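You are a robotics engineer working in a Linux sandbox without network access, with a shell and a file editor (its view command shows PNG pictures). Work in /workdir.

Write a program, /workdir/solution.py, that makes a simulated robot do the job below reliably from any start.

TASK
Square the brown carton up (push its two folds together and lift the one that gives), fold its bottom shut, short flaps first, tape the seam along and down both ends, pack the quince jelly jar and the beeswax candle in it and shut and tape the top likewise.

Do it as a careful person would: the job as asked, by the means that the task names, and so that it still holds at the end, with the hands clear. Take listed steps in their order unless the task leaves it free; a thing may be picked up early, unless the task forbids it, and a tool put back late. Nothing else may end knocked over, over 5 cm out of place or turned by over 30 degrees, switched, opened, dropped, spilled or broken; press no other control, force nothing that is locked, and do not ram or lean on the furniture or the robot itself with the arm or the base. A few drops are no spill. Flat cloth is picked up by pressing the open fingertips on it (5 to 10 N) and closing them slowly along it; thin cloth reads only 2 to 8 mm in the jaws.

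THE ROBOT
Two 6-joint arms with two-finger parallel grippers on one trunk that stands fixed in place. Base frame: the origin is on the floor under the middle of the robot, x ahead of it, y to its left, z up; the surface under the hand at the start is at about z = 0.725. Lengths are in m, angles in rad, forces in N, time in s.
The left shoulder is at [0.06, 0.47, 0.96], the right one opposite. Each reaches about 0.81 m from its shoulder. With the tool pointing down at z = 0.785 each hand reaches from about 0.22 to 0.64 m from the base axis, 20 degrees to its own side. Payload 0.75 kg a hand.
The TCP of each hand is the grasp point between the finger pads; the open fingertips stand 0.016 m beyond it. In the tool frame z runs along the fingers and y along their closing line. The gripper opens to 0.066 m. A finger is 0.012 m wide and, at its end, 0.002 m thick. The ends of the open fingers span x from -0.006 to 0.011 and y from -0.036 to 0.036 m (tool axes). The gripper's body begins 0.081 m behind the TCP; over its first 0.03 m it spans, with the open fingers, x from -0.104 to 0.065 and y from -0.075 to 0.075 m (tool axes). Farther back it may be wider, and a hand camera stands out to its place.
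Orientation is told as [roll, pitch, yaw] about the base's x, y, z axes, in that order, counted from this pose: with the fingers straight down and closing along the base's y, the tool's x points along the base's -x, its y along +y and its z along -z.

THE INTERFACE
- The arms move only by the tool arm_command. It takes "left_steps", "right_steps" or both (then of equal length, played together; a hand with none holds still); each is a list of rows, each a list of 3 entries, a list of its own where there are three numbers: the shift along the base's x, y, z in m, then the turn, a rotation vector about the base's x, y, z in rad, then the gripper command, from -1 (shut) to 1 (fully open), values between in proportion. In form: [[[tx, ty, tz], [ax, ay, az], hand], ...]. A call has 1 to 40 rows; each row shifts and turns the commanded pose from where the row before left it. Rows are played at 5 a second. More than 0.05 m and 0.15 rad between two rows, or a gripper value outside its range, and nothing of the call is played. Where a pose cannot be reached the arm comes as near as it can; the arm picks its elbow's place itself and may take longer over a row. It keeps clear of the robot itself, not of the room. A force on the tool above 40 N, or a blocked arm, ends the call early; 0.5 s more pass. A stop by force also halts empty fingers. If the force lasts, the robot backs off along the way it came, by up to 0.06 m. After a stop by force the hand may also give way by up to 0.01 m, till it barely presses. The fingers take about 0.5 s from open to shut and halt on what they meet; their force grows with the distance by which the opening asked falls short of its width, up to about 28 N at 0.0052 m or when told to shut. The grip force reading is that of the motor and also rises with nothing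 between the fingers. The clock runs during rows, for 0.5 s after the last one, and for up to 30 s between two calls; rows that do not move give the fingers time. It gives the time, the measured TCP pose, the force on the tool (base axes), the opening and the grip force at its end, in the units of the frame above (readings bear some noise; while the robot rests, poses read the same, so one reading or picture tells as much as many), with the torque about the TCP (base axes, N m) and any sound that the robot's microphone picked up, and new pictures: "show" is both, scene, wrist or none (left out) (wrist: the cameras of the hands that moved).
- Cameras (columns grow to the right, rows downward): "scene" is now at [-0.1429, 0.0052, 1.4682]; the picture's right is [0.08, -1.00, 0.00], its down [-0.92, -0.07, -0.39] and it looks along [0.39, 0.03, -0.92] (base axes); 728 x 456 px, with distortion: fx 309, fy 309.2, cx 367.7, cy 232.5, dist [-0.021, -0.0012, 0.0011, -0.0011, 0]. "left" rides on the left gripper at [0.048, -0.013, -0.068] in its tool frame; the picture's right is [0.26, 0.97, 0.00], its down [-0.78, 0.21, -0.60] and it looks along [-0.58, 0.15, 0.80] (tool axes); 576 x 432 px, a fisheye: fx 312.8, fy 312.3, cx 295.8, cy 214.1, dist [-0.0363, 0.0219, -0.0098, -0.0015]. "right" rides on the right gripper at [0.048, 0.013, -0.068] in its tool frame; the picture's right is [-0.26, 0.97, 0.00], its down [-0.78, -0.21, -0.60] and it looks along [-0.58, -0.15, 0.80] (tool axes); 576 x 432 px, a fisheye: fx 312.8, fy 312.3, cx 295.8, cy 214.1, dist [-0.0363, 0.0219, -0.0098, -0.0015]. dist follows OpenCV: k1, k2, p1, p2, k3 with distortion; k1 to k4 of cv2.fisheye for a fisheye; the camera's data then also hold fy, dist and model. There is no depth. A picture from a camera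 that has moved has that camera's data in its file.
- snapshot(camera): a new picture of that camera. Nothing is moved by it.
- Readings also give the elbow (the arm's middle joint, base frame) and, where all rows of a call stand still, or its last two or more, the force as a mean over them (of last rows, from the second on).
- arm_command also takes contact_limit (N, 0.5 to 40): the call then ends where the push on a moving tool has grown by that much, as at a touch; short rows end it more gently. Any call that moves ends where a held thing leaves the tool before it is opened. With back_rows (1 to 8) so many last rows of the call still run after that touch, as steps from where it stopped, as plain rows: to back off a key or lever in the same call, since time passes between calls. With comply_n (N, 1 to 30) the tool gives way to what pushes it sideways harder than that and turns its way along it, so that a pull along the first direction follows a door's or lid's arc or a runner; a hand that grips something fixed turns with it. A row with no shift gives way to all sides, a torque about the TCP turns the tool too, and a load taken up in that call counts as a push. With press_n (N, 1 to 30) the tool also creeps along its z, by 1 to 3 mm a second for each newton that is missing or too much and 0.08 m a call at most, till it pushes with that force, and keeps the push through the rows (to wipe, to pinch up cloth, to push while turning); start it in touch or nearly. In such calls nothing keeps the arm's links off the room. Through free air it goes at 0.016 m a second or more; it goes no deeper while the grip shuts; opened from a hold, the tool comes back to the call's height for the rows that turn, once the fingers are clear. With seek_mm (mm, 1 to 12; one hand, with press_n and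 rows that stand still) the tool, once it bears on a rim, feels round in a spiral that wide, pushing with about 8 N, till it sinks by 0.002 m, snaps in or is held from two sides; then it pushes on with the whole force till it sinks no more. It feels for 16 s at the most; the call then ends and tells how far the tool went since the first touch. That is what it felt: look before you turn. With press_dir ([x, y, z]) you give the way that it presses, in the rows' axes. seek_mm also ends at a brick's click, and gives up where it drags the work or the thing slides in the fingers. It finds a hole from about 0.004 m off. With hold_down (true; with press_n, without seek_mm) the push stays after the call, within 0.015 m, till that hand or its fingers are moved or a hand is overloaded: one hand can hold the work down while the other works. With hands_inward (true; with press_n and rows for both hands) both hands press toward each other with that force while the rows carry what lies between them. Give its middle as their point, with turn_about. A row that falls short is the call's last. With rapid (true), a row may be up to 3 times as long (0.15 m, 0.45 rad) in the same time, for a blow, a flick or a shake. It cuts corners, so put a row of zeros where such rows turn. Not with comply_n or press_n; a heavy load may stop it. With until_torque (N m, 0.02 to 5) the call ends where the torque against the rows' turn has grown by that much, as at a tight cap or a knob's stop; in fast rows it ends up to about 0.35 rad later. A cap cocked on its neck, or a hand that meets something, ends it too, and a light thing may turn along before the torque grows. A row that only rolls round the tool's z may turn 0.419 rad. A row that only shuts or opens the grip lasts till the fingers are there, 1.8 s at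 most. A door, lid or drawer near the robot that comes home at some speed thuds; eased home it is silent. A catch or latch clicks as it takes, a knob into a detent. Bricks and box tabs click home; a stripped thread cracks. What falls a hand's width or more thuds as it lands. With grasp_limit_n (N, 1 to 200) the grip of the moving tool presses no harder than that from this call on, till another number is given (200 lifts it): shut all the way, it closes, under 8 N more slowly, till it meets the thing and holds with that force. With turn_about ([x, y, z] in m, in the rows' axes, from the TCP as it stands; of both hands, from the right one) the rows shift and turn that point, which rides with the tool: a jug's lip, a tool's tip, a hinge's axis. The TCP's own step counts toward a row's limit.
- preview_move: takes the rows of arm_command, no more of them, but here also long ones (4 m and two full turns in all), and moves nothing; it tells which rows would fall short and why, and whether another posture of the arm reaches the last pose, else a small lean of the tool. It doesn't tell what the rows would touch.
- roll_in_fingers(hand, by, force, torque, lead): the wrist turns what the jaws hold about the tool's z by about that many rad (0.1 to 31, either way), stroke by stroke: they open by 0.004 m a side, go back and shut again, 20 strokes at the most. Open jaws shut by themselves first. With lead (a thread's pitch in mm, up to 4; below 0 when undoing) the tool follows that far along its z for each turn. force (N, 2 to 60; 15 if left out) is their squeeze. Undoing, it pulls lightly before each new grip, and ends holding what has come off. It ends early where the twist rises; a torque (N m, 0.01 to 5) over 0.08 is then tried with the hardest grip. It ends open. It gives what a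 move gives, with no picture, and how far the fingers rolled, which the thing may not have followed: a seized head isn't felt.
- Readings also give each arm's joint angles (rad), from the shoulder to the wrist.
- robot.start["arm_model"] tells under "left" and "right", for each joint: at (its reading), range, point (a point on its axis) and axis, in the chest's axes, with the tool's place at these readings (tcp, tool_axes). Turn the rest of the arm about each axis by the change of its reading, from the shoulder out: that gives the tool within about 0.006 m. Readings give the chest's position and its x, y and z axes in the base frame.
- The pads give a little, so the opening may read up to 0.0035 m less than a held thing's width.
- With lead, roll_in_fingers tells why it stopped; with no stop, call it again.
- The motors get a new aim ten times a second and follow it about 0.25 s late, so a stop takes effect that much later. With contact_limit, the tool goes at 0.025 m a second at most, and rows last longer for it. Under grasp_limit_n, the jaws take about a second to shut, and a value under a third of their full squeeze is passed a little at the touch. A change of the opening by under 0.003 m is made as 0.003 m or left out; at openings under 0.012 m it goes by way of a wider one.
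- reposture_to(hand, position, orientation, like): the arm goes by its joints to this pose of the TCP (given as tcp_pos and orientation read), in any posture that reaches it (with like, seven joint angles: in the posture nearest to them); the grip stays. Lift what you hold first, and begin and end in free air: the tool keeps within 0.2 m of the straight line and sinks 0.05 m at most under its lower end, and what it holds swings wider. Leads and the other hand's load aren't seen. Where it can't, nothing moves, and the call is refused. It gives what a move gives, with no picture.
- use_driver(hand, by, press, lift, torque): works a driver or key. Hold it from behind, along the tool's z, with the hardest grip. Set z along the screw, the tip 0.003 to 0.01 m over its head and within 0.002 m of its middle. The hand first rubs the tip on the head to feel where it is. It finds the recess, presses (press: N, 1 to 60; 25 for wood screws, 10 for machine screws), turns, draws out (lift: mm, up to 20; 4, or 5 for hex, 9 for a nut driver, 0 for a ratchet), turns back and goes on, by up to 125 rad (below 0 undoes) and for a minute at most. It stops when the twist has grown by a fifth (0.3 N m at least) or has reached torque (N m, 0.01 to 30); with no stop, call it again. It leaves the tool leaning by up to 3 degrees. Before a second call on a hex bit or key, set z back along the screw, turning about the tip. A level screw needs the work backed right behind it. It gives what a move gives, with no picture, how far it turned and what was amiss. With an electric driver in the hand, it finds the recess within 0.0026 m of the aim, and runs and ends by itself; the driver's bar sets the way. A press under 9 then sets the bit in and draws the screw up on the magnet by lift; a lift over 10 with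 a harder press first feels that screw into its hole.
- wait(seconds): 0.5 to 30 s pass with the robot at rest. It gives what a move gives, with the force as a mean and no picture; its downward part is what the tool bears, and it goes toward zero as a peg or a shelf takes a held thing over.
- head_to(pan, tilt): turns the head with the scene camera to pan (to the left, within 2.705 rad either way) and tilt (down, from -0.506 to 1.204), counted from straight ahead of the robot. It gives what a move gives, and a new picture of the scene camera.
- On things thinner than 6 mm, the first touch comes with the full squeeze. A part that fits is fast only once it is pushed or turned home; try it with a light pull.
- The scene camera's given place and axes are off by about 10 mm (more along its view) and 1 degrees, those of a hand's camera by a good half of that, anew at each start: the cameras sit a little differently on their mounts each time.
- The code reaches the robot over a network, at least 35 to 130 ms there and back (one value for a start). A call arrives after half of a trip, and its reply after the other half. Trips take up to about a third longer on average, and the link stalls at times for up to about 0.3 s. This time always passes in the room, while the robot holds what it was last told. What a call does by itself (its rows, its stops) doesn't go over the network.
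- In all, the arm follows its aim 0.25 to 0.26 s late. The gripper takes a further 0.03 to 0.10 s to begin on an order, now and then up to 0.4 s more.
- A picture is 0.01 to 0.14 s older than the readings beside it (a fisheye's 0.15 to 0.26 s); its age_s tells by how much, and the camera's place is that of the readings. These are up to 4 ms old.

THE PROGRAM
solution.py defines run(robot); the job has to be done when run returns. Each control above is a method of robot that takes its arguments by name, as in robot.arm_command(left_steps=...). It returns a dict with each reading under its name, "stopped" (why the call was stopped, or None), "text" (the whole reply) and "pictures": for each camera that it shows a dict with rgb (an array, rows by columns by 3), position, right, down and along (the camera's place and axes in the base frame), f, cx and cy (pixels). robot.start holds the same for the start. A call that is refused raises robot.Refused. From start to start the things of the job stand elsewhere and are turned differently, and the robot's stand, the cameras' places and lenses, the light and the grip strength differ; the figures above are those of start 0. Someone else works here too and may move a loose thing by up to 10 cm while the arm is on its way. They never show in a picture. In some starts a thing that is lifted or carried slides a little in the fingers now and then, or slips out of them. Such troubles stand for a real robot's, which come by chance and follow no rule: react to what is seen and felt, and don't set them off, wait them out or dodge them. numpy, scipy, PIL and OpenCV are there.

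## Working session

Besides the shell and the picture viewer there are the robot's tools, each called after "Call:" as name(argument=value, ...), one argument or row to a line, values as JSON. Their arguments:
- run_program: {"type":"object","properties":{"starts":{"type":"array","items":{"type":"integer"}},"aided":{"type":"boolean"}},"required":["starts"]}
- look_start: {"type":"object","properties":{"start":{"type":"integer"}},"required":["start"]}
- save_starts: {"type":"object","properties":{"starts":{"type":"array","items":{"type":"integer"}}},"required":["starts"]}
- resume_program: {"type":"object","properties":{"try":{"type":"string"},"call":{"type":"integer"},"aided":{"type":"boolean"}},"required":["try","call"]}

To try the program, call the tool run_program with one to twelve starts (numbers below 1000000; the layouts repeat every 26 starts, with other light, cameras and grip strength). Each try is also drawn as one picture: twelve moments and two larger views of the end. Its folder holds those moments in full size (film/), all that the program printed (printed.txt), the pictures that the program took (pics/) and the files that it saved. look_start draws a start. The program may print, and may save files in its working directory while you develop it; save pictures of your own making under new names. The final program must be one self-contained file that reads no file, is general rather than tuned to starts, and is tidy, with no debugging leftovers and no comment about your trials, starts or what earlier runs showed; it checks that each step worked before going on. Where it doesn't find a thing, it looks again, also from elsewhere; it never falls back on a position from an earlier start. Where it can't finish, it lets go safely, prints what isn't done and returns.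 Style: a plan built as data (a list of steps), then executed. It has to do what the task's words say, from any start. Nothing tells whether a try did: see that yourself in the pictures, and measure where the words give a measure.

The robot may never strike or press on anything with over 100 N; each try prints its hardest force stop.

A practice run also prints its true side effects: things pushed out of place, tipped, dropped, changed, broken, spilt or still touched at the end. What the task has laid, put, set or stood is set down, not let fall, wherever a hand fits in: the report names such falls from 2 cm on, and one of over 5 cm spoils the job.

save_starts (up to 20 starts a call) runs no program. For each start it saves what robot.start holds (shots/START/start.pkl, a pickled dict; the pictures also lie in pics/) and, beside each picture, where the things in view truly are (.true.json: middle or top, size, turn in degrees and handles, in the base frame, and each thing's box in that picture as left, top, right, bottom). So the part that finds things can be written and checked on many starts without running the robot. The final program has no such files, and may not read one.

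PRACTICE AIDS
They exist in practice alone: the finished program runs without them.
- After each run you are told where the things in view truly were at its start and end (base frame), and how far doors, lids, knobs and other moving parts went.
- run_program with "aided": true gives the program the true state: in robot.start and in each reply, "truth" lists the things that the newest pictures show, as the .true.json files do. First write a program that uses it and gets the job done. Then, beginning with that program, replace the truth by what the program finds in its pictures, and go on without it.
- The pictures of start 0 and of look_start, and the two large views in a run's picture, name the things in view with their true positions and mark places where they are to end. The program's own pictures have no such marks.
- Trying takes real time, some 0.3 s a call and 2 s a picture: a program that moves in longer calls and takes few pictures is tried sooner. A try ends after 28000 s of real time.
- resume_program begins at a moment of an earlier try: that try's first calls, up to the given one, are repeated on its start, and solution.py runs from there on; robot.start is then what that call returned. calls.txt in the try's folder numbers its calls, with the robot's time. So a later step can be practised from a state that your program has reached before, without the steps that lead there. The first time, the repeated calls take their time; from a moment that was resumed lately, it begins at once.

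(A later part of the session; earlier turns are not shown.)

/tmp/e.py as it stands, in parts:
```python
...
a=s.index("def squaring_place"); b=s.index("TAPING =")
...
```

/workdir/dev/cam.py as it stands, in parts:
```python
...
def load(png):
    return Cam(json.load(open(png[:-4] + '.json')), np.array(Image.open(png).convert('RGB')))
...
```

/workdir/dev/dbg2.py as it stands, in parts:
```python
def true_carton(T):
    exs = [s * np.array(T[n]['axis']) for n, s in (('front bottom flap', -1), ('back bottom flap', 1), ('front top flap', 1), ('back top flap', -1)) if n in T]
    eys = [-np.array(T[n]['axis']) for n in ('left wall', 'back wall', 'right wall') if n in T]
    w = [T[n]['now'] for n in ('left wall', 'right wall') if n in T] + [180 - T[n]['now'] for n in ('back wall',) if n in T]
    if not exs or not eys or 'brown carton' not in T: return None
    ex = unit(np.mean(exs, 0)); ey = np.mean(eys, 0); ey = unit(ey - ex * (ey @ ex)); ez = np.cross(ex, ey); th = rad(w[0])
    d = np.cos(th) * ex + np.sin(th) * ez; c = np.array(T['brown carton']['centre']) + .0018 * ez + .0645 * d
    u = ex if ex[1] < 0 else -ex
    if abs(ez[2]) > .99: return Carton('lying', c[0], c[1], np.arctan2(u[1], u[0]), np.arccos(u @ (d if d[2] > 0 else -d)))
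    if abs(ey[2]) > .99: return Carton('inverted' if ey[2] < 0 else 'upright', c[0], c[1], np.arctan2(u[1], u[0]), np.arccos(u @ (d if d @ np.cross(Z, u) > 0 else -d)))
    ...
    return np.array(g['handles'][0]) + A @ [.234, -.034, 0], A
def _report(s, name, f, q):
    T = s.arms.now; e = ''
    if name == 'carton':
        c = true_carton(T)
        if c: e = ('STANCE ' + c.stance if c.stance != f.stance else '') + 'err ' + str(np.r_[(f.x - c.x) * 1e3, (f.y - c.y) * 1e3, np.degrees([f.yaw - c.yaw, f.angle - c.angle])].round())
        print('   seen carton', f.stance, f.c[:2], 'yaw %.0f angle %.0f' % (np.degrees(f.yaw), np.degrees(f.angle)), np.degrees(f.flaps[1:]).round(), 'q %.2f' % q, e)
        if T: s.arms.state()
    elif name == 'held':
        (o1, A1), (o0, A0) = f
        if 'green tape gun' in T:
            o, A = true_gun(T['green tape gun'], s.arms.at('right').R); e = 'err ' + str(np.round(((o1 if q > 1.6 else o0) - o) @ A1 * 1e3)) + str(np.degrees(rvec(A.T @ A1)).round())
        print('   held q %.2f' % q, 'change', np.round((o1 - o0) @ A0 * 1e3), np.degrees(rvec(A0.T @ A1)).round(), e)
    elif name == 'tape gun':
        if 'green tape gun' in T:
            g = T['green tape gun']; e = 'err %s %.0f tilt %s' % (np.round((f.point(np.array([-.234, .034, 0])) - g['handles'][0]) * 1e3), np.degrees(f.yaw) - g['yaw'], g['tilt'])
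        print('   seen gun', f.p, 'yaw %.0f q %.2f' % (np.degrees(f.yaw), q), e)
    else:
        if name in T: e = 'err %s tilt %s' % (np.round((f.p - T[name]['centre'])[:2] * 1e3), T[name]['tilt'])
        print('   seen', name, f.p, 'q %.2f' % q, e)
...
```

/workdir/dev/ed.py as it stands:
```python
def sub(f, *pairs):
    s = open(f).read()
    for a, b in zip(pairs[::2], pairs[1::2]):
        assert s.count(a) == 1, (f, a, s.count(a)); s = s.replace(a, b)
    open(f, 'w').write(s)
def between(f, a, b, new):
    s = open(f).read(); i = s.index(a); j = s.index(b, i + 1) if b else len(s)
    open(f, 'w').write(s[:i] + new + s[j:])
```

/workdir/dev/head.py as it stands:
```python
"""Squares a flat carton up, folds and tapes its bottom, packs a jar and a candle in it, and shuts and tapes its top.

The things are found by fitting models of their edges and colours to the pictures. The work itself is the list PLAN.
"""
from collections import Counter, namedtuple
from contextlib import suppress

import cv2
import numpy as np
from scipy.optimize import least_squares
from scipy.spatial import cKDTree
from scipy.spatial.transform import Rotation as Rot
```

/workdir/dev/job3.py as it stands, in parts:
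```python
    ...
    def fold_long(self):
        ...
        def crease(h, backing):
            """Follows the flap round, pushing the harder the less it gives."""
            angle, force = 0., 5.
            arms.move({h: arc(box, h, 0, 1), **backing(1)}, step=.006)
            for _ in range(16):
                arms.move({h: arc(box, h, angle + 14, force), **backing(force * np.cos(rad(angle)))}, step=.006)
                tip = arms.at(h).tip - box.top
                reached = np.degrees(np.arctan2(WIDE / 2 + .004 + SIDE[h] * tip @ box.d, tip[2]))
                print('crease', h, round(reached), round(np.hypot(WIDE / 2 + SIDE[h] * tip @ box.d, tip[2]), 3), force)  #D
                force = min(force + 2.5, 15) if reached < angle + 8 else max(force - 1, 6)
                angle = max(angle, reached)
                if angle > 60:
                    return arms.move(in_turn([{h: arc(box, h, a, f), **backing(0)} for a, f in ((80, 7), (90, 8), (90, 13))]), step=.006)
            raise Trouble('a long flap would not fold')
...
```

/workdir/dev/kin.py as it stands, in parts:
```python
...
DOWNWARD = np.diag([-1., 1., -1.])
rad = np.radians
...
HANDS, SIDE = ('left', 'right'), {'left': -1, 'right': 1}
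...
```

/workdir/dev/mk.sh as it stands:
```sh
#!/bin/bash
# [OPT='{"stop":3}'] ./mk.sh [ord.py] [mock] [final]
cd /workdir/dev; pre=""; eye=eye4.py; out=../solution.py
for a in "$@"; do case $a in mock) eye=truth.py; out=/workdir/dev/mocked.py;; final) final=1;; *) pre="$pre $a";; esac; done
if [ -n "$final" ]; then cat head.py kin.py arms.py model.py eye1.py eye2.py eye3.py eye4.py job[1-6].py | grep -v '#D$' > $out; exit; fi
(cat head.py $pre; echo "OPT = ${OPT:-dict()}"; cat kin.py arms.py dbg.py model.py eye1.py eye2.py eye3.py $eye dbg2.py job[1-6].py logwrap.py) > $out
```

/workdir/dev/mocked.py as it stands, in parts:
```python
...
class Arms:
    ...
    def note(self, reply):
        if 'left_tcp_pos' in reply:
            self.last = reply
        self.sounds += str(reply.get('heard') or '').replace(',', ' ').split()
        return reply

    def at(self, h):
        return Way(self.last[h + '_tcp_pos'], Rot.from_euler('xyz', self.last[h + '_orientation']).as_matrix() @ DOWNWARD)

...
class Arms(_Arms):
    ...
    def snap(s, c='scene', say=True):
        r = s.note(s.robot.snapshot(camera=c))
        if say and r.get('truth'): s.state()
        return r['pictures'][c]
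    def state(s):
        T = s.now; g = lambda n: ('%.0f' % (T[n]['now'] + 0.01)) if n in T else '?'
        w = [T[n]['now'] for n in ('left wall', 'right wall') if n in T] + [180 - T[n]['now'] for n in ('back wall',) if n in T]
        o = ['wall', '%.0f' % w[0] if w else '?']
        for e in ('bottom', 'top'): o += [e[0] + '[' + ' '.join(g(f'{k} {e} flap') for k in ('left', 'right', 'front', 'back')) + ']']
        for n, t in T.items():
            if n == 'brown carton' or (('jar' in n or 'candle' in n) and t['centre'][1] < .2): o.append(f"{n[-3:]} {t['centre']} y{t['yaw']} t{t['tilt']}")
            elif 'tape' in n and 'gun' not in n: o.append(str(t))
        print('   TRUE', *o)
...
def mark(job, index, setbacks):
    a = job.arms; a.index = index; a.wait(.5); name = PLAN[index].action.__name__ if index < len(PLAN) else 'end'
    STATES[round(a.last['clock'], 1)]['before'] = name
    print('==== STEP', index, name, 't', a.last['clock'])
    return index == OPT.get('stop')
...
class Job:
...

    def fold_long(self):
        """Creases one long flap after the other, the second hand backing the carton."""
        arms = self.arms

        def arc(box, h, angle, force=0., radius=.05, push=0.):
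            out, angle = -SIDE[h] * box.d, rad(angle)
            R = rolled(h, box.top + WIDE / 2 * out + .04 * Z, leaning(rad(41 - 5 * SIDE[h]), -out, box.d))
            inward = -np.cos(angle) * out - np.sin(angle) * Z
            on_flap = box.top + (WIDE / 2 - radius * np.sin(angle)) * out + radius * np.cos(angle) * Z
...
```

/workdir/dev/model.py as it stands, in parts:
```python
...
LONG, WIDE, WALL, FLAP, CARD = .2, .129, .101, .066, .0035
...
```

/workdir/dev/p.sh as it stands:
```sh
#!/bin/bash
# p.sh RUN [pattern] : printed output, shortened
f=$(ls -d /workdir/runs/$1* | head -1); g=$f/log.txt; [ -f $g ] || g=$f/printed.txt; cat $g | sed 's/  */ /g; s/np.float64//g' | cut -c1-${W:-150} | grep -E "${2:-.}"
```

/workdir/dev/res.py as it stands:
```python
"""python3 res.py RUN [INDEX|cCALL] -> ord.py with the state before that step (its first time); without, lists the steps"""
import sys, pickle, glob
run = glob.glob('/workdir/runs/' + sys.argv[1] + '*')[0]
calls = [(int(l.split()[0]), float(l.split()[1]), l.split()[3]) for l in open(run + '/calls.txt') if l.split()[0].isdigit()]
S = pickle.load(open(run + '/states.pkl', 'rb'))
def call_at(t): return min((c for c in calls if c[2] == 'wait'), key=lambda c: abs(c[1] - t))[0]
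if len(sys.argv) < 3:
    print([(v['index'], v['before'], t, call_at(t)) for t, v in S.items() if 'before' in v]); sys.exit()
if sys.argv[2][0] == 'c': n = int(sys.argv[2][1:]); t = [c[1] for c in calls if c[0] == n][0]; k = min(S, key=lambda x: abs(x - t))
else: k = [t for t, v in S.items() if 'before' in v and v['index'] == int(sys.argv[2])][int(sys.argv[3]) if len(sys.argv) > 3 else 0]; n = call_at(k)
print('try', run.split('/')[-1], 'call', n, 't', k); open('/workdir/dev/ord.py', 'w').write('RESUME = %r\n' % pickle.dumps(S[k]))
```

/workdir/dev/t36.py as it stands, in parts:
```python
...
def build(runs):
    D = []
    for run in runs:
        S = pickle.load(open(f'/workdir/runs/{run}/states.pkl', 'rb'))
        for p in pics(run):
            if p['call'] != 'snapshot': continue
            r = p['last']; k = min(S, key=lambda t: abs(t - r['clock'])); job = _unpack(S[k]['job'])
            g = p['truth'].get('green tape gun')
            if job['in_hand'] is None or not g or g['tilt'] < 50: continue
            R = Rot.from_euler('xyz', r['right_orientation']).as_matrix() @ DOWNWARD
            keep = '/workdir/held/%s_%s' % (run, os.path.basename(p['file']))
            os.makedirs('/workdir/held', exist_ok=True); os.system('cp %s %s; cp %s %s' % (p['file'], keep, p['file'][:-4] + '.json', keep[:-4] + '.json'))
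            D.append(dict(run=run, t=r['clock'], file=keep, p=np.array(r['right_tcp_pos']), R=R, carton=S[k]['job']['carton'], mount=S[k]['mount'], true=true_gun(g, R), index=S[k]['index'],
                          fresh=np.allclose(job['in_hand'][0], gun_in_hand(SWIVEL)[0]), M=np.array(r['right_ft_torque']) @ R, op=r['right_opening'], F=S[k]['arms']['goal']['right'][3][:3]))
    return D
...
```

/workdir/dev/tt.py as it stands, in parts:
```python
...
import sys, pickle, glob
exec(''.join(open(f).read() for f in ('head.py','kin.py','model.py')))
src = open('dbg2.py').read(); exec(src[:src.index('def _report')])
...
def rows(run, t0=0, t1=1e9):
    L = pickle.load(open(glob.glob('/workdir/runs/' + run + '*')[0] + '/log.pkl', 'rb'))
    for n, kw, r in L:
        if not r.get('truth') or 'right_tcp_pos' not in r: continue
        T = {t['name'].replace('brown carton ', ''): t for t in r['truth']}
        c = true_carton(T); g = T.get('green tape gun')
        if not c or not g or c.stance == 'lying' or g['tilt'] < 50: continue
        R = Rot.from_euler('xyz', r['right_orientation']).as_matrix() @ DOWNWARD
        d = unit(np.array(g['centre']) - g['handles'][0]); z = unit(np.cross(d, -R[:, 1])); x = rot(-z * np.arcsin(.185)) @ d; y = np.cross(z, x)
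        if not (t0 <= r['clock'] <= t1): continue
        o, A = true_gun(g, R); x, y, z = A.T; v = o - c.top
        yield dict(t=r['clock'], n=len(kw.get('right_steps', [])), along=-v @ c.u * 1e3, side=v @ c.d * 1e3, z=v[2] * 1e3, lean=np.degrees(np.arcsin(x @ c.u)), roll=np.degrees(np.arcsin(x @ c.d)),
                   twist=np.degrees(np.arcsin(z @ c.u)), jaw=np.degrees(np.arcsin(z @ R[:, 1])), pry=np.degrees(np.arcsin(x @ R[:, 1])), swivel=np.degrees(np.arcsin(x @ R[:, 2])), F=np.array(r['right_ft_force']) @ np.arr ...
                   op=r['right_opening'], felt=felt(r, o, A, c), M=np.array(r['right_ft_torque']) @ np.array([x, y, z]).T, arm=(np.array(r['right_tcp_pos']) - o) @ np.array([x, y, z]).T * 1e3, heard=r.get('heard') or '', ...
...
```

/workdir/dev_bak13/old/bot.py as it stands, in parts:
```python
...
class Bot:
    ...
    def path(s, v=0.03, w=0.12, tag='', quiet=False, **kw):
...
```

```bash
cd /workdir/dev; cat > t41.py <<'EOF'
"""fold_long: read fingertips against the true flap"""
import sys, pickle, glob, os
exec(''.join(open(f).read() for f in ('head.py','kin.py','model.py')))
src = open('dbg2.py').read(); exec(src[:src.index('def _report')])
for d in sorted(glob.glob('/workdir/runs/0[89]*')):
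    if not os.path.exists(d + '/log.txt') or d[-14:].strip('/runs') < sys.argv[1]: continue
    st = [l.split() for l in open(d + '/log.txt') if l.startswith('==== STEP')]
    spans = [(float(a[-1]), float(b[-1])) for a, b in zip(st, st[1:]) if a[3] == 'fold_long']
    if not spans: continue
    L = pickle.load(open(d + '/log.pkl', 'rb'))
    for t0, t1 in spans:
        out = {h: [] for h in HANDS}; fin = {}
        for n, kw, r in L:
            if not r.get('truth') or 'right_tcp_pos' not in r or not t0 <= r['clock'] <= t1: continue
            T = {t['name'].replace('brown carton ', ''): t for t in r['truth']}; c = true_carton(T)
            if not c: continue
            e = 'top' if c.stance == 'upright' else 'bottom'; n_ = np.cross(Z, c.u)
            for k in ('front', 'back'):
                f = T.get(f'{k} {e} flap')
                if not f: continue
                h = 'left' if (np.array(f['centre']) - c.top) @ n_ > 0 else 'right'; fin[h] = f['now']
                R = Rot.from_euler('xyz', r[h + '_orientation']).as_matrix() @ DOWNWARD; v = r[h + '_tcp_pos'] + .016 * R[:, 2] - c.top
                x, z = WIDE / 2 + SIDE[h] * v @ n_, v[2]; a = rad(f['now'])
                if f['now'] > 5 and np.hypot(x, z) < .095 and (not out[h] or f['now'] > out[h][-1][0] + 12): out[h].append((f['now'], (x * np.sin(a) + z * np.cos(a)) * 1e3, (z * np.sin(a) - x * np.cos(a)) * 1e3))
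        for h in HANDS: print(os.path.basename(d)[:3], os.path.basename(d)[9:], h[0], 'end %.0f:' % fin.get(h, -1), ' '.join('%.0f(r%.0f n%.0f)' % o for o in out[h]))
EOF
python3 t41.py 081
```

```text
081 7 l end 52: 12(r51 n4) 30(r54 n3) 53(r53 n2) 91(r51 n1)
081 7 r end 54: 13(r47 n5) 26(r47 n5) 40(r46 n5) 55(r45 n5) 71(r44 n4) 91(r44 n4)
081 7 l end 52: 11(r47 n4) 25(r47 n3) 45(r47 n2) 66(r46 n1) 91(r47 n1)
081 7 r end 53: 13(r46 n5) 27(r45 n5) 44(r44 n5) 61(r43 n4) 81(r43 n5)
082 1 l end 52: 10(r52 n-0) 24(r47 n0) 51(r47 n0) 71(r47 n1) 91(r47 n1)
082 1 r end 54: 11(r50 n1) 26(r49 n2) 42(r49 n3) 59(r48 n4) 76(r47 n5) 91(r46 n5)
082 15 l end 52: 9(r49 n7) 30(r48 n10) 46(r45 n12) 64(r42 n12) 81(r40 n13)
082 15 r end 53: 16(r47 n4) 29(r47 n4) 44(r48 n1) 59(r48 n-1) 91(r50 n-3)
082 15 l end 52: 11(r52 n7) 26(r51 n8) 39(r49 n10) 52(r47 n11) 71(r44 n12) 91(r41 n12)
082 15 r end 53: 15(r46 n6) 28(r46 n5) 45(r45 n4) 61(r45 n1) 91(r47 n-3)
082 5 l end -2: 8(r19 n-0)
082 5 r end 54: 10(r50 n1) 22(r47 n3) 40(r46 n4) 57(r45 n5) 75(r44 n7) 91(r43 n7)
082 5 l end 49: 8(r45 n1) 22(r33 n-3) 36(r35 n-6) 84(r39 n-12)
082 5 r end 54: 54(r11 n50) 76(r61 n7) 91(r61 n7)
086 1 l end 51: 12(r51 n1) 27(r50 n1) 50(r50 n1) 69(r50 n1) 91(r49 n1)
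086 1 r end 53: 13(r49 n3) 28(r46 n3) 45(r46 n4) 63(r45 n4) 91(r44 n4)
087 2 l end 51: 6(r15 n1) 32(r47 n-6) 46(r49 n-8) 90(r54 n-8)
087 2 r end 54: 13(r48 n4) 25(r44 n2) 40(r41 n1) 56(r42 n-2) 91(r45 n-5)
087 2 l end 51: 5(r20 n-1) 18(r52 n-4) 40(r51 n-7) 55(r53 n-8) 91(r55 n-8)
087 2 r end 53: 14(r48 n5) 38(r44 n1) 52(r45 n-1) 67(r46 n-3) 91(r46 n-5)
087 21 l end 45: 8(r50 n15) 33(r44 n21) 50(r38 n24) 79(r48 n24)
087 21 r end 54: 18(r48 n8) 41(r44 n10) 55(r42 n10) 69(r44 n9) 84(r46 n9)
087 4 l end 50: 11(r49 n-2) 31(r47 n-6) 45(r49 n-8) 88(r53 n-9)
087 4 r end 54: 12(r51 n4) 37(r47 n4) 51(r46 n4) 65(r46 n3) 91(r45 n3)
087 9 l end 51: 6(r15 n-2) 21(r54 n-4) 45(r58 n-7) 58(r60 n-7) 91(r62 n-6)
087 9 r end 53: 13(r47 n5) 27(r45 n5) 44(r44 n5) 62(r43 n5) 91(r42 n4)
087 9 l end 51: 6(r14 n-3) 21(r59 n-5) 40(r61 n-7) 58(r61 n-7) 91(r60 n-6)
087 9 r end 53: 12(r48 n5) 37(r44 n5) 53(r42 n5) 70(r42 n5) 91(r41 n4)
089 17 l end 52: 10(r51 n7) 32(r46 n7) 56(r43 n8) 73(r41 n7) 91(r40 n6)
089 17 r end 54: 14(r49 n2) 27(r48 n1) 41(r48 n1) 57(r48 n-0) 73(r49 n-1) 91(r49 n-1)
089 17 l end 52: 10(r50 n6) 26(r49 n5) 46(r48 n6) 72(r46 n6) 91(r44 n5)
089 17 r end 53: 14(r49 n3) 28(r47 n2) 42(r47 n1) 57(r47 n-0) 91(r49 n-2)
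089 21 l end 34: 8(r44 n14) 28(r48 n19) 53(r52 n24)
089 21 r end 54: 17(r47 n7) 32(r43 n9) 50(r41 n10) 67(r41 n10) 85(r44 n10)
089 22 l end 52: 12(r51 n11) 25(r52 n12) 45(r51 n14) 65(r50 n14) 81(r48 n13)
089 22 r end 54: 20(r45 n7) 35(r42 n6) 54(r41 n6) 73(r44 n6) 91(r45 n5)
089 22 l end 52: 12(r54 n10) 28(r50 n12) 51(r46 n13) 70(r41 n13) 91(r41 n12)
089 22 r end 54: 6(r46 n8) 20(r44 n8) 36(r43 n8) 54(r41 n7) 75(r42 n7) 91(r49 n6)
```

```bash
cd /workdir/dev; python3 res.py 089_start21 5; cp job3.py /tmp/job3.py; python3 - <<'EOF'
from ed import *
sub('job3.py', "                force = min(force + 2.5, 15)", "                if h == 'left': arms.snap(say=False); arms.snap('left', False); arms.snap('right', False)  #D\n                force = min(force + 2.5, 15)")
EOF
OPT='{"stop":6,"setbacks":0}' ./mk.sh ord.py; cp /tmp/job3.py job3.py; W=200 ./p.sh 089_start22 'STEP|harder|rolled|Setback|tape \[|stayed|seen carton|hold l' | sed -n '/STEP 23/,$p' | cut -c1-170 | head -70
```

```text
try 089_start21 call 105 t 207.3
==== STEP 23 hold_shut t 795.3
 stayed? 1 mm q 1.68
hold l t 812.4 p [ 0.37 -0.004 0.845] e [-5. 4. 1.] [ 2. 1. -0.] F [1.1, -1.4, 11.2] op 0.037
 stayed? 2 mm q 1.25
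==== STEP 24 take_gun t 814.0
 gun stayed? 0 mm q 3.34
==== STEP 25 tape_far_end t 845.3
rolled -109 -1 5 F 3.5 -5 op 0.0232 rrrrrrrrrrrrrrrrrrrrsrsrrrr
rolled -42 5 7 F 1.0 3 op 0.0217 rrrrrrrrrrrrrrrrrrrrsrsrrrrrrr
==== STEP 26 tape_seam t 891.4
harder 9
rolled 64 5 5 F 1.3 1 op 0.0217 rrrrrrrrrrrrrrrrrrrrsrsrrrrrrrrrrrrrrr
==== STEP 27 tape_near_end t 932.5
rolled 111 6 -14 F 0.0 -4 op 0.0217 rrrrrrrrrrrrrrrrrrrrsrsrrrrrrrrrrrrrrrrr
rolled 35 -5 -26 F 7.5 4 op 0.0228 rrrrrrrrrrrrrrrrrrrrsrsrrrrrrrrrrrrrrrrrsrr
rolled 113 7 -9 F -0.3 -4 op 0.0217 rrrrrrrrrrrrrrrrrrrrsrsrrrrrrrrrrrrrrrrrsrrrr
rolled 45 -5 -32 F 8.0 5 op 0.0226 rrrrrrrrrrrrrrrrrrrrsrsrrrrrrrrrrrrrrrrrsrrrrrrr
==== STEP 28 return_gun t 1045.0
==== STEP 29 check_tape t 1077.1
 seen carton upright [ 0.429 -0.047] yaw -37 angle 93 [103. 90. 90.] q 1.87 err [-1. 0. -0. 0.]
 tape [0.58 0.58 0.58 0.58 0.58 0.58 0.58 0.58 0.58 0.58 0.58 0.57 0.57 0.49] [0.41 0.42 0.42 0.42 0.42 0.43 0.43 0.43 0.43 0.43 0.43 0.42 0.43 0.44]
Setback (check the tape of the top): the strip of tape seems to have a gap
 seen carton upright [ 0.43 -0.047] yaw -37 angle 94 [103. 90. 90.] q 1.75 err [-1. 0. -0. 1.]
==== STEP 22 align t 1081.8
==== STEP 23 hold_shut t 1082.9
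 stayed? 2 mm q 1.54
hold l t 1099.9 p [ 0.369 -0.005 0.845] e [-7. 2. 1.] [ 1. 1. -1.] F [0.2, -3.3, 10.4] op 0.0367
 stayed? 11 mm q 0.97
Setback (hold the top shut): the carton seems to give way under the hand
 seen carton upright [ 0.43 -0.045] yaw -38 angle 93 [103. 90. 90.] q 1.74 err [-2. 0. 0. 0.]
==== STEP 22 align t 1113.3
==== STEP 23 hold_shut t 1114.4
 stayed? 2 mm q 1.56
hold l t 1129.8 p [ 0.371 -0.003 0.845] e [-7. 0. 0.] [1. 1. 0.] F [-0.6, 0.5, 13.9] op 0.0367
 stayed? 9 mm q 1.01
==== STEP 24 take_gun t 1131.4
 gun stayed? 1 mm q 3.17
==== STEP 25 tape_far_end t 1162.8
rolled -112 -3 6 F 3.4 -4 op 0.023 rrrrrrrrrrrrrrrrrrrrsrsrrrrrrrrrrrrrrrrrsrrrrrrrrsrsrrrr
rolled -41 4 8 F 1.3 1 op 0.0217 rrrrrrrrrrrrrrrrrrrrsrsrrrrrrrrrrrrrrrrrsrrrrrrrrsrsrrrrrrr
==== STEP 26 tape_seam t 1209.2
harder 9
rolled 66 5 4 F 1.4 1 op 0.0217 rrrrrrrrrrrrrrrrrrrrsrsrrrrrrrrrrrrrrrrrsrrrrrrrrsrsrrrrrrrrrrrrrr
==== STEP 27 tape_near_end t 1249.5
rolled 99 6 -9 F 0.3 -2 op 0.0219 rrrrrrrrrrrrrrrrrrrrsrsrrrrrrrrrrrrrrrrrsrrrrrrrrsrsrrrrrrrrrrrrrrrrr
harder 5.3
harder 6
rolled 11 -3 -28 F 6.5 3 op 0.0226 rrrrrrrrrrrrrrrrrrrrsrsrrrrrrrrrrrrrrrrrsrrrrrrrrsrsrrrrrrrrrrrrrrrrrsr
harder 6
rolled 9 -6 -17 F 6.7 5 op 0.0228 rrrrrrrrrrrrrrrrrrrrsrsrrrrrrrrrrrrrrrrrsrrrrrrrrsrsrrrrrrrrrrrrrrrrrsrsrr
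rolled 107 7 -6 F 0.7 -2 op 0.0217 rrrrrrrrrrrrrrrrrrrrsrsrrrrrrrrrrrrrrrrrsrrrrrrrrsrsrrrrrrrrrrrrrrrrrsrsrrsrr
harder 5.3
harder 6
rolled 34 -3 -28 F 5.6 2 op 0.0219 rrrrrrrrrrrrrrrrrrrrsrsrrrrrrrrrrrrrrrrrsrrrrrrrrsrsrrrrrrrrrrrrrrrrrsrsrrsrrrrrsr
==== STEP 28 return_gun t 1388.5
==== STEP 29 check_tape t 1420.5
 seen carton upright [ 0.434 -0.046] yaw -39 angle 94 [103. 90. 90.] q 1.86 err [-1. -1. -0. 1.]
 tape [0.58 0.58 0.59 0.58 0.58 0.58 0.58 0.58 0.58 0.58 0.57 0.57 0.57 0.49] [0.42 0.42 0.42 0.42 0.43 0.43 0.43 0.43 0.43 0.43 0.43 0.42 0.41 0.44]
==== STEP 30 end t 1423.0
```

```bash
cd /workdir/dev; wc -l *.py | tail -80 | awk '{printf "%s:%s ", $2, $1}'; echo; cat mk.sh; cat job3.py
```

```text
arms.py:200 calls.py:7 cam.py:37 data.py:18 dbg.py:82 dbg2.py:38 ed.py:8 eye1.py:86 eye2.py:163 eye3.py:132 eye4.py:88 fric.py:23 full.py:3 geo.py:33 head.py:13 job1.py:89 job2.py:224 job3.py:81 job4.py:231 job5.py:128 job6.py:53 kin.py:72 kin_old.py:44 lg.py:10 logwrap.py:24 mock.py:85 mocked.py:1719 model.py:76 mont.py:17 ord.py:1 r1.py:2 res.py:11 rips.py:7 sq.py:13 stiff.py:21 sweep.py:19 t10.py:45 t11.py:20 t12.py:21 t13.py:35 t14.py:13 t15.py:26 t16.py:26 t20.py:28 t21.py:18 t22.py:11 t23.py:9 t24.py:20 t25.py:32 t26.py:23 t27.py:25 t28.py:15 t30.py:21 t31.py:8 t32.py:19 t33.py:24 t34.py:15 t35.py:19 t36.py:38 t38.py:19 t39.py:8 t40.py:13 t41.py:25 t_job3.py:69 tc.py:17 truth.py:26 tt.py:29 vh.py:41 total:4616 
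#!/bin/bash
# [OPT='{"stop":3}'] ./mk.sh [ord.py] [mock] [final]
cd /workdir/dev; pre=""; eye=eye4.py; out=../solution.py
for a in "$@"; do case $a in mock) eye=truth.py; out=/workdir/dev/mocked.py;; final) final=1;; *) pre="$pre $a";; esac; done
if [ -n "$final" ]; then cat head.py kin.py arms.py model.py eye1.py eye2.py eye3.py eye4.py job[1-6].py | grep -v '#D$' > $out; exit; fi
(cat head.py $pre; echo "OPT = ${OPT:-dict()}"; cat kin.py arms.py dbg.py model.py eye1.py eye2.py eye3.py $eye dbg2.py job[1-6].py logwrap.py) > $out

    def fold_short(self):
        """Creases the two short flaps against their walls and, holding them so, turns the carton for taping."""
        arms = self.arms

        def arc(box, h, angle, force=0., radius=.045):
            out, angle = SIDE[h] * box.u, rad(angle)
            R = rolled(h, box.top + LONG / 2 * out + .04 * Z, leaning(rad(8), -out, box.u))
            inward = -np.cos(angle) * out - np.sin(angle) * Z
            on_flap = box.top - .004 * Z + (LONG / 2 - radius * np.sin(angle)) * out + radius * np.cos(angle) * Z
            return tip_at(on_flap - .004 * inward - .012 * R[:, 0] + .034 * np.sign(R[:, 1] @ out) * R[:, 1], R, force * inward, 1)
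        box = self.hover(lambda box: {h: arc(box, h, -20, radius=.1) for h in HANDS})
        arms.place({h: arc(box, h, -25) for h in HANDS}, .003)
        arms.move({h: [arc(box, h, a, 4 * (a > 0)) for a in np.linspace(-10, 125, 10)] + [arc(box, h, 125)] for h in HANDS}, step=.008)
        arms.show('in')  #D
        for grip in (0, -.5, -1):
            arms.set_grip({h: grip for h in HANDS}, 5, grasp_limit_n=15)
        arms.show('creased')  #D
        demand(all(.0045 < arms.opening(h) < .02 for h in HANDS), 'a short flap was not folded')
        place, held = box.but(**TAPING[box.stance]), {h: arms.at(h) for h in HANDS}
        self.carton = box.toward(place, .5).but(flaps=SHORT_FOLDED)
        arms.move(in_turn([carried(held, box, box.toward(place, k), .01) for k in np.linspace(0, 1, 7)] + [carried(held, box, place, -.002)]), step=.012, turn=.06)
        arms.show('carried')  #D
        arms.set_grip({h: .4 for h in HANDS}, 3, grasp_limit_n=200)
        arms.move({h: [arms.goal[h].moved(.02 * Z, grip=.7), eased(h, arms.goal[h].moved(.11 * Z))] for h in HANDS}, step=.015)
        self.look(**TAPING[box.stance])

    def fold_long(self):
        """Creases one long flap after the other, the second hand backing the carton."""
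        arms = self.arms

        def arc(box, h, angle, force=0., radius=.05, push=0.):
            out, angle = -SIDE[h] * box.d, rad(angle)
            R = rolled(h, box.top + WIDE / 2 * out + .04 * Z, leaning(rad(41 - 5 * SIDE[h]), -out, box.d))
            inward = -np.cos(angle) * out - np.sin(angle) * Z
            on_flap = box.top + (WIDE / 2 - radius * np.sin(angle)) * out + radius * np.cos(angle) * Z
            return eased(h, tip_at(on_flap - .004 * inward, R, force * unit(inward - .6 * np.sin(angle) * Z) - push * out, -1))

        def crease(h, backing):
            """Follows the flap round, pushing the harder the less it gives."""
            angle, force = 0., 5.
            arms.move({h: arc(box, h, 0, 1), **backing(1)}, step=.006)
            for _ in range(16):
                arms.move({h: arc(box, h, angle + 14, force), **backing(force * np.cos(rad(angle)))}, step=.006)
                tip = arms.at(h).tip - box.top
                reached = np.degrees(np.arctan2(WIDE / 2 + .004 + SIDE[h] * tip @ box.d, tip[2]))
                print('crease', h, round(reached), round(np.hypot(WIDE / 2 + SIDE[h] * tip @ box.d, tip[2]), 3), force)  #D
                force = min(force + 2.5, 15) if reached < angle + 8 else max(force - 1, 6)
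                angle = max(angle, reached)
                if angle > 60:
                    return arms.move(in_turn([{h: arc(box, h, a, f), **backing(0)} for a, f in ((80, 7), (90, 8), (90, 13))]), step=.006)
            raise Trouble('a long flap would not fold')
        box = self.hover(lambda box: {h: arc(box, h, -25, radius=.1) for h in HANDS})
        beside = arc(box, 'left', 0, radius=.015).moved(.018 * box.d)
        arms.place({'right': arc(box, 'right', -20), 'left': beside}, .003)
        crease('right', lambda force: {'left': arc(box, 'left', 0, force, .015)})
        arms.show('one')  #D
        arms.place({'left': [beside, arc(box, 'left', -20)]}, .003, step=.01)
        crease('left', lambda force: {'right': arc(box, 'right', 90, 13, push=.7 * force)})
        arms.show('two')  #D
        arms.wait(3)
        arms.move({h: [eased(h, arms.at(h).moved(up * Z - SIDE[h] * out * box.d)) for out, up in ((0, 0), (.012, .035), (.02, .065), (.06, .085))]
                   for h in HANDS}, step=.015)
        self.perhaps = [box.but(flaps=CREASED * folded) for folded in ([1, 1, 1, 0], [1, 1, 0, 1])]
        self.verify(self.look(flaps=CREASED).flaps.all(), 'a long flap still stands')

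    def hold_shut(self):
        """The left hand presses both long flaps down, astride the seam near its end."""
        arms = self.arms

        def astride(box, z, force=0., grip=1):
            return {'left': eased('left', tip_at(box.top - .06 * box.u + z * Z, leaning(rad(25), box.u, -box.d), -force * Z, grip))}
        before, box = self.carton, self.hover(lambda box: astride(box, .1))
        demand(box.off(before) < .02, 'the carton has been moved')
        arms.place(astride(box, .05))
        arms.move(in_turn([astride(box, *stage) for stage in ((.024, 0, 1), (.022, 8, .9), (.016, 15, .7), (.008, 18, .5), (0, 18, .3))]), step=.006)
        arms.move(astride(box, arms.at('left').tip[2] - box.top[2], 20, .1), step=.006)
        arms.show('hold', 'left')  #D
        demand(arms.at('left').tip[2] < box.top[2] + .017, 'the long flaps would not go down')
        self.carton = box.but(flaps=SHUT)
        self.verify(self.eyes.carton_stayed(self.carton, .016), 'the carton seems to give way under the hand')
```

```bash
cd /workdir/dev; cat job1.py; cat job6.py
```

```text
REST = {h: Way([.35, -SIDE[h] * .42, .98], DOWNWARD) for h in HANDS}


def squaring_room(flat, low, tall):
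    """The room round the flat carton, and the room for the hands at its folds."""
    rim = [(a, b) for a in np.linspace(-.168, .168, 17) for b in (-.117, .117)]
    rim += [(a, b) for a in (-.168, .168) for b in np.linspace(-.1, .1, 11)]
    hands = [(a, b) for a in (-.2, -.23, -.26, -.295) for b in (-.03, 0, .03)] + [(a, b) for a in (.2, .235) for b in (-.02, .02)]
    axes = np.array([flat.u, flat.t])[:, :2]
    return low.query(flat.c[:2] + np.array(rim) @ axes)[0].min(), tall.query(flat.c[:2] + np.array(hands) @ axes)[0].min()


def strongest_push(flat):
    """The force with which both soft shoulders can push the folds together."""
    return MOST_LAG * STIFFNESS[0] / max(abs(np.cross(flat.fold(h) - SHOULDER[h], flat.u)[2]) for h in HANDS)


def squaring_place(flat, force, low, tall):
    """Where the flat carton has room to be squared with that force and, if it can be, then taken by its near flaps."""
    low, tall = cKDTree(low), cKDTree(tall)
    ranked = []
    for x, y, yaw in grid(np.arange(.35, .455, .01), np.arange(-.08, .045, .01), rad(np.arange(-110, -69, 5))):
        place = flat.but(x=x, y=y, yaw=yaw)
        rim, hands = squaring_room(place, low, tall)
        cramped = 10 * max(0, .012 - rim) + 10 * max(0, .025 - hands)
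        nearest = x - .045 * np.cos(yaw) - .1 * abs(np.cos(yaw))
        cost = cramped + .06 * max(0, force - strongest_push(place)) + .5 * max(0, .44 - nearest) + .05 * flat.off(place)
        ranked.append((cost, len(ranked), place))
    at_start = squaring_room(flat, low, tall)[0]

    def with_the_way(entry):
        rim = min(squaring_room(flat.toward(entry[2], k), low, tall)[0] for k in (.2, .4, .6, .8))
        return entry[0] + 5 * max(0, min(.01, at_start) - rim)
    return min(sorted(ranked)[:60], key=with_the_way)[2]


TAPING = {'inverted': dict(x=.395, y=-.06, yaw=rad(-36)), 'upright': dict(x=.425, y=-.055, yaw=rad(-36))}


def carried(held, carton, place, lift):
    """The poses of hands that hold the standing carton, once it is at another place."""
    A = Rz(place.yaw - carton.yaw)
    return {h: Way(place.c + A @ (way.p - carton.c) + lift * Z, A @ way.R) for h, way in held.items()}


GUN_WEIGHT, SWIVEL, NEAR_LEAN, SQUEEZE = 4.4, 38, 54, 8
# The roller's push, at first and where the tape does not stick. A harder one on a wall would twist the gun in the hand.
SEAM_FORCES, WALL_FORCES = (7, 9, 11, 13), (4.6, 5.3, 6)


def gun_in_hand(swivel):
    """The gun's roller and axes in the tool's frame, when it has swivelled so many degrees between the pads."""
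    axes = (Ry(-rad(swivel)) @ Rz(np.pi) @ DOWNWARD).T
    return -axes @ GUN_GRIP, axes


def gun_raised(gun, angle, turn=0., lift=0.):
    """The gun's roller and axes, once it is tipped up over its nose from where it lies."""
    axes = Rz(gun.yaw + rad(turn)) @ Ry(rad(angle))
    return gun.point(GUN_NOSE) - axes @ GUN_NOSE + lift * (Z - .7 * X), axes


def gun_rolling(way, lean):
    """The gun's axes as it rolls along a level way, its handle leaning ahead."""
    down, across = -np.cos(rad(lean)) * Z - np.sin(rad(lean)) * way, np.cross(Z, way)
    return np.column_stack([down, np.cross(across, down), across])


def gun_bearing(gun):
    handle = gun.point(GUN_GRIP) - SHOULDER['right']
    return np.arctan2(handle[1], handle[0])


def unwound(gun):
    """The gun with its yaw counted from the middle of the wrist's range."""
    return Spot(gun.p, gun_bearing(gun) + wrapped(gun.yaw - gun_bearing(gun)))


def within_wrist(gun, about, spare=12):
    """The gun turned about a point of its own, till the wrist can reach the way that it lies."""
    return gun.turned(min(gun.yaw, gun_bearing(gun) - rad(spare)), about)


def holding(roller, axes, in_hand, force=(0, 0, 0), grip=None):
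    R = axes @ in_hand[1].T
    arm = R @ in_hand[0]
    return Way(roller - arm, R, force, grip, np.cross(arm, force))


# back: how many steps before it the work is taken up again, if the step fails.
Step = namedtuple('Step', 'what action arguments back', defaults=((), 0))
ATTEMPTS = 5


def shutting(end):
    return [Step(f'fold the short {end} flaps', Job.fold_short),
            Step('keep the carton in reach', Job.align),
            Step(f'fold the long {end} flaps', Job.fold_long, back=1),
            Step('keep the carton in reach', Job.align),
            Step(f'hold the {end} shut', Job.hold_shut, back=1),
            Step('take the tape gun', Job.take_gun, back=2),
            Step(f'tape the far end of the {end}', Job.tape_far_end, back=3),
            Step(f'tape the seam of the {end}', Job.tape_seam, back=4),
            Step(f'tape the near end of the {end}', Job.tape_near_end, back=5),
            Step('put the tape gun back', Job.return_gun),
            Step(f'check the tape of the {end}', Job.check_tape, back=7)]


PLAN = [Step('find the carton', Job.begin),
        Step('square the carton up', Job.square),
        Step('stand it bottom up', Job.stand, ('inverted',), back=1),
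        *shutting('bottom'),
        Step('set the carton straight', Job.straighten),
        Step('lay it on its side', Job.lay_down, back=1),
        Step('stand it on its bottom', Job.stand, ('upright',)),
        Step(f'pack the {JAR}', Job.pack, (JAR, 1)),
        Step(f'pack the {CANDLE}', Job.pack, (CANDLE, -1)),
        *shutting('top')]


def run(robot):
    job, setbacks, index = Job(robot), Counter(), 0
    index = restore(job, setbacks)  #D
    while index < len(PLAN) and max(setbacks.values(), default=0) < ATTEMPTS:
        step = PLAN[index]
        if mark(job, index, setbacks): return  #D
        try:
            step.action(job, *step.arguments)
            index += 1
        except (Trouble, robot.Refused) as trouble:
            print(f'Setback ({step.what}): {trouble}')
            if setback(job, trouble, setbacks): return  #D
            setbacks[index] += 1
            index -= step.back * (setbacks[index] < ATTEMPTS)
            with suppress(Trouble, robot.Refused):
                job.recover()
    mark(job, index, setbacks)  #D
    for doubt in job.doubts:
        print(f'Not sure: {doubt}')
    print('Not done: ' + '; '.join(step.what for step in PLAN[index:]) if PLAN[index:] else 'Done.')
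```

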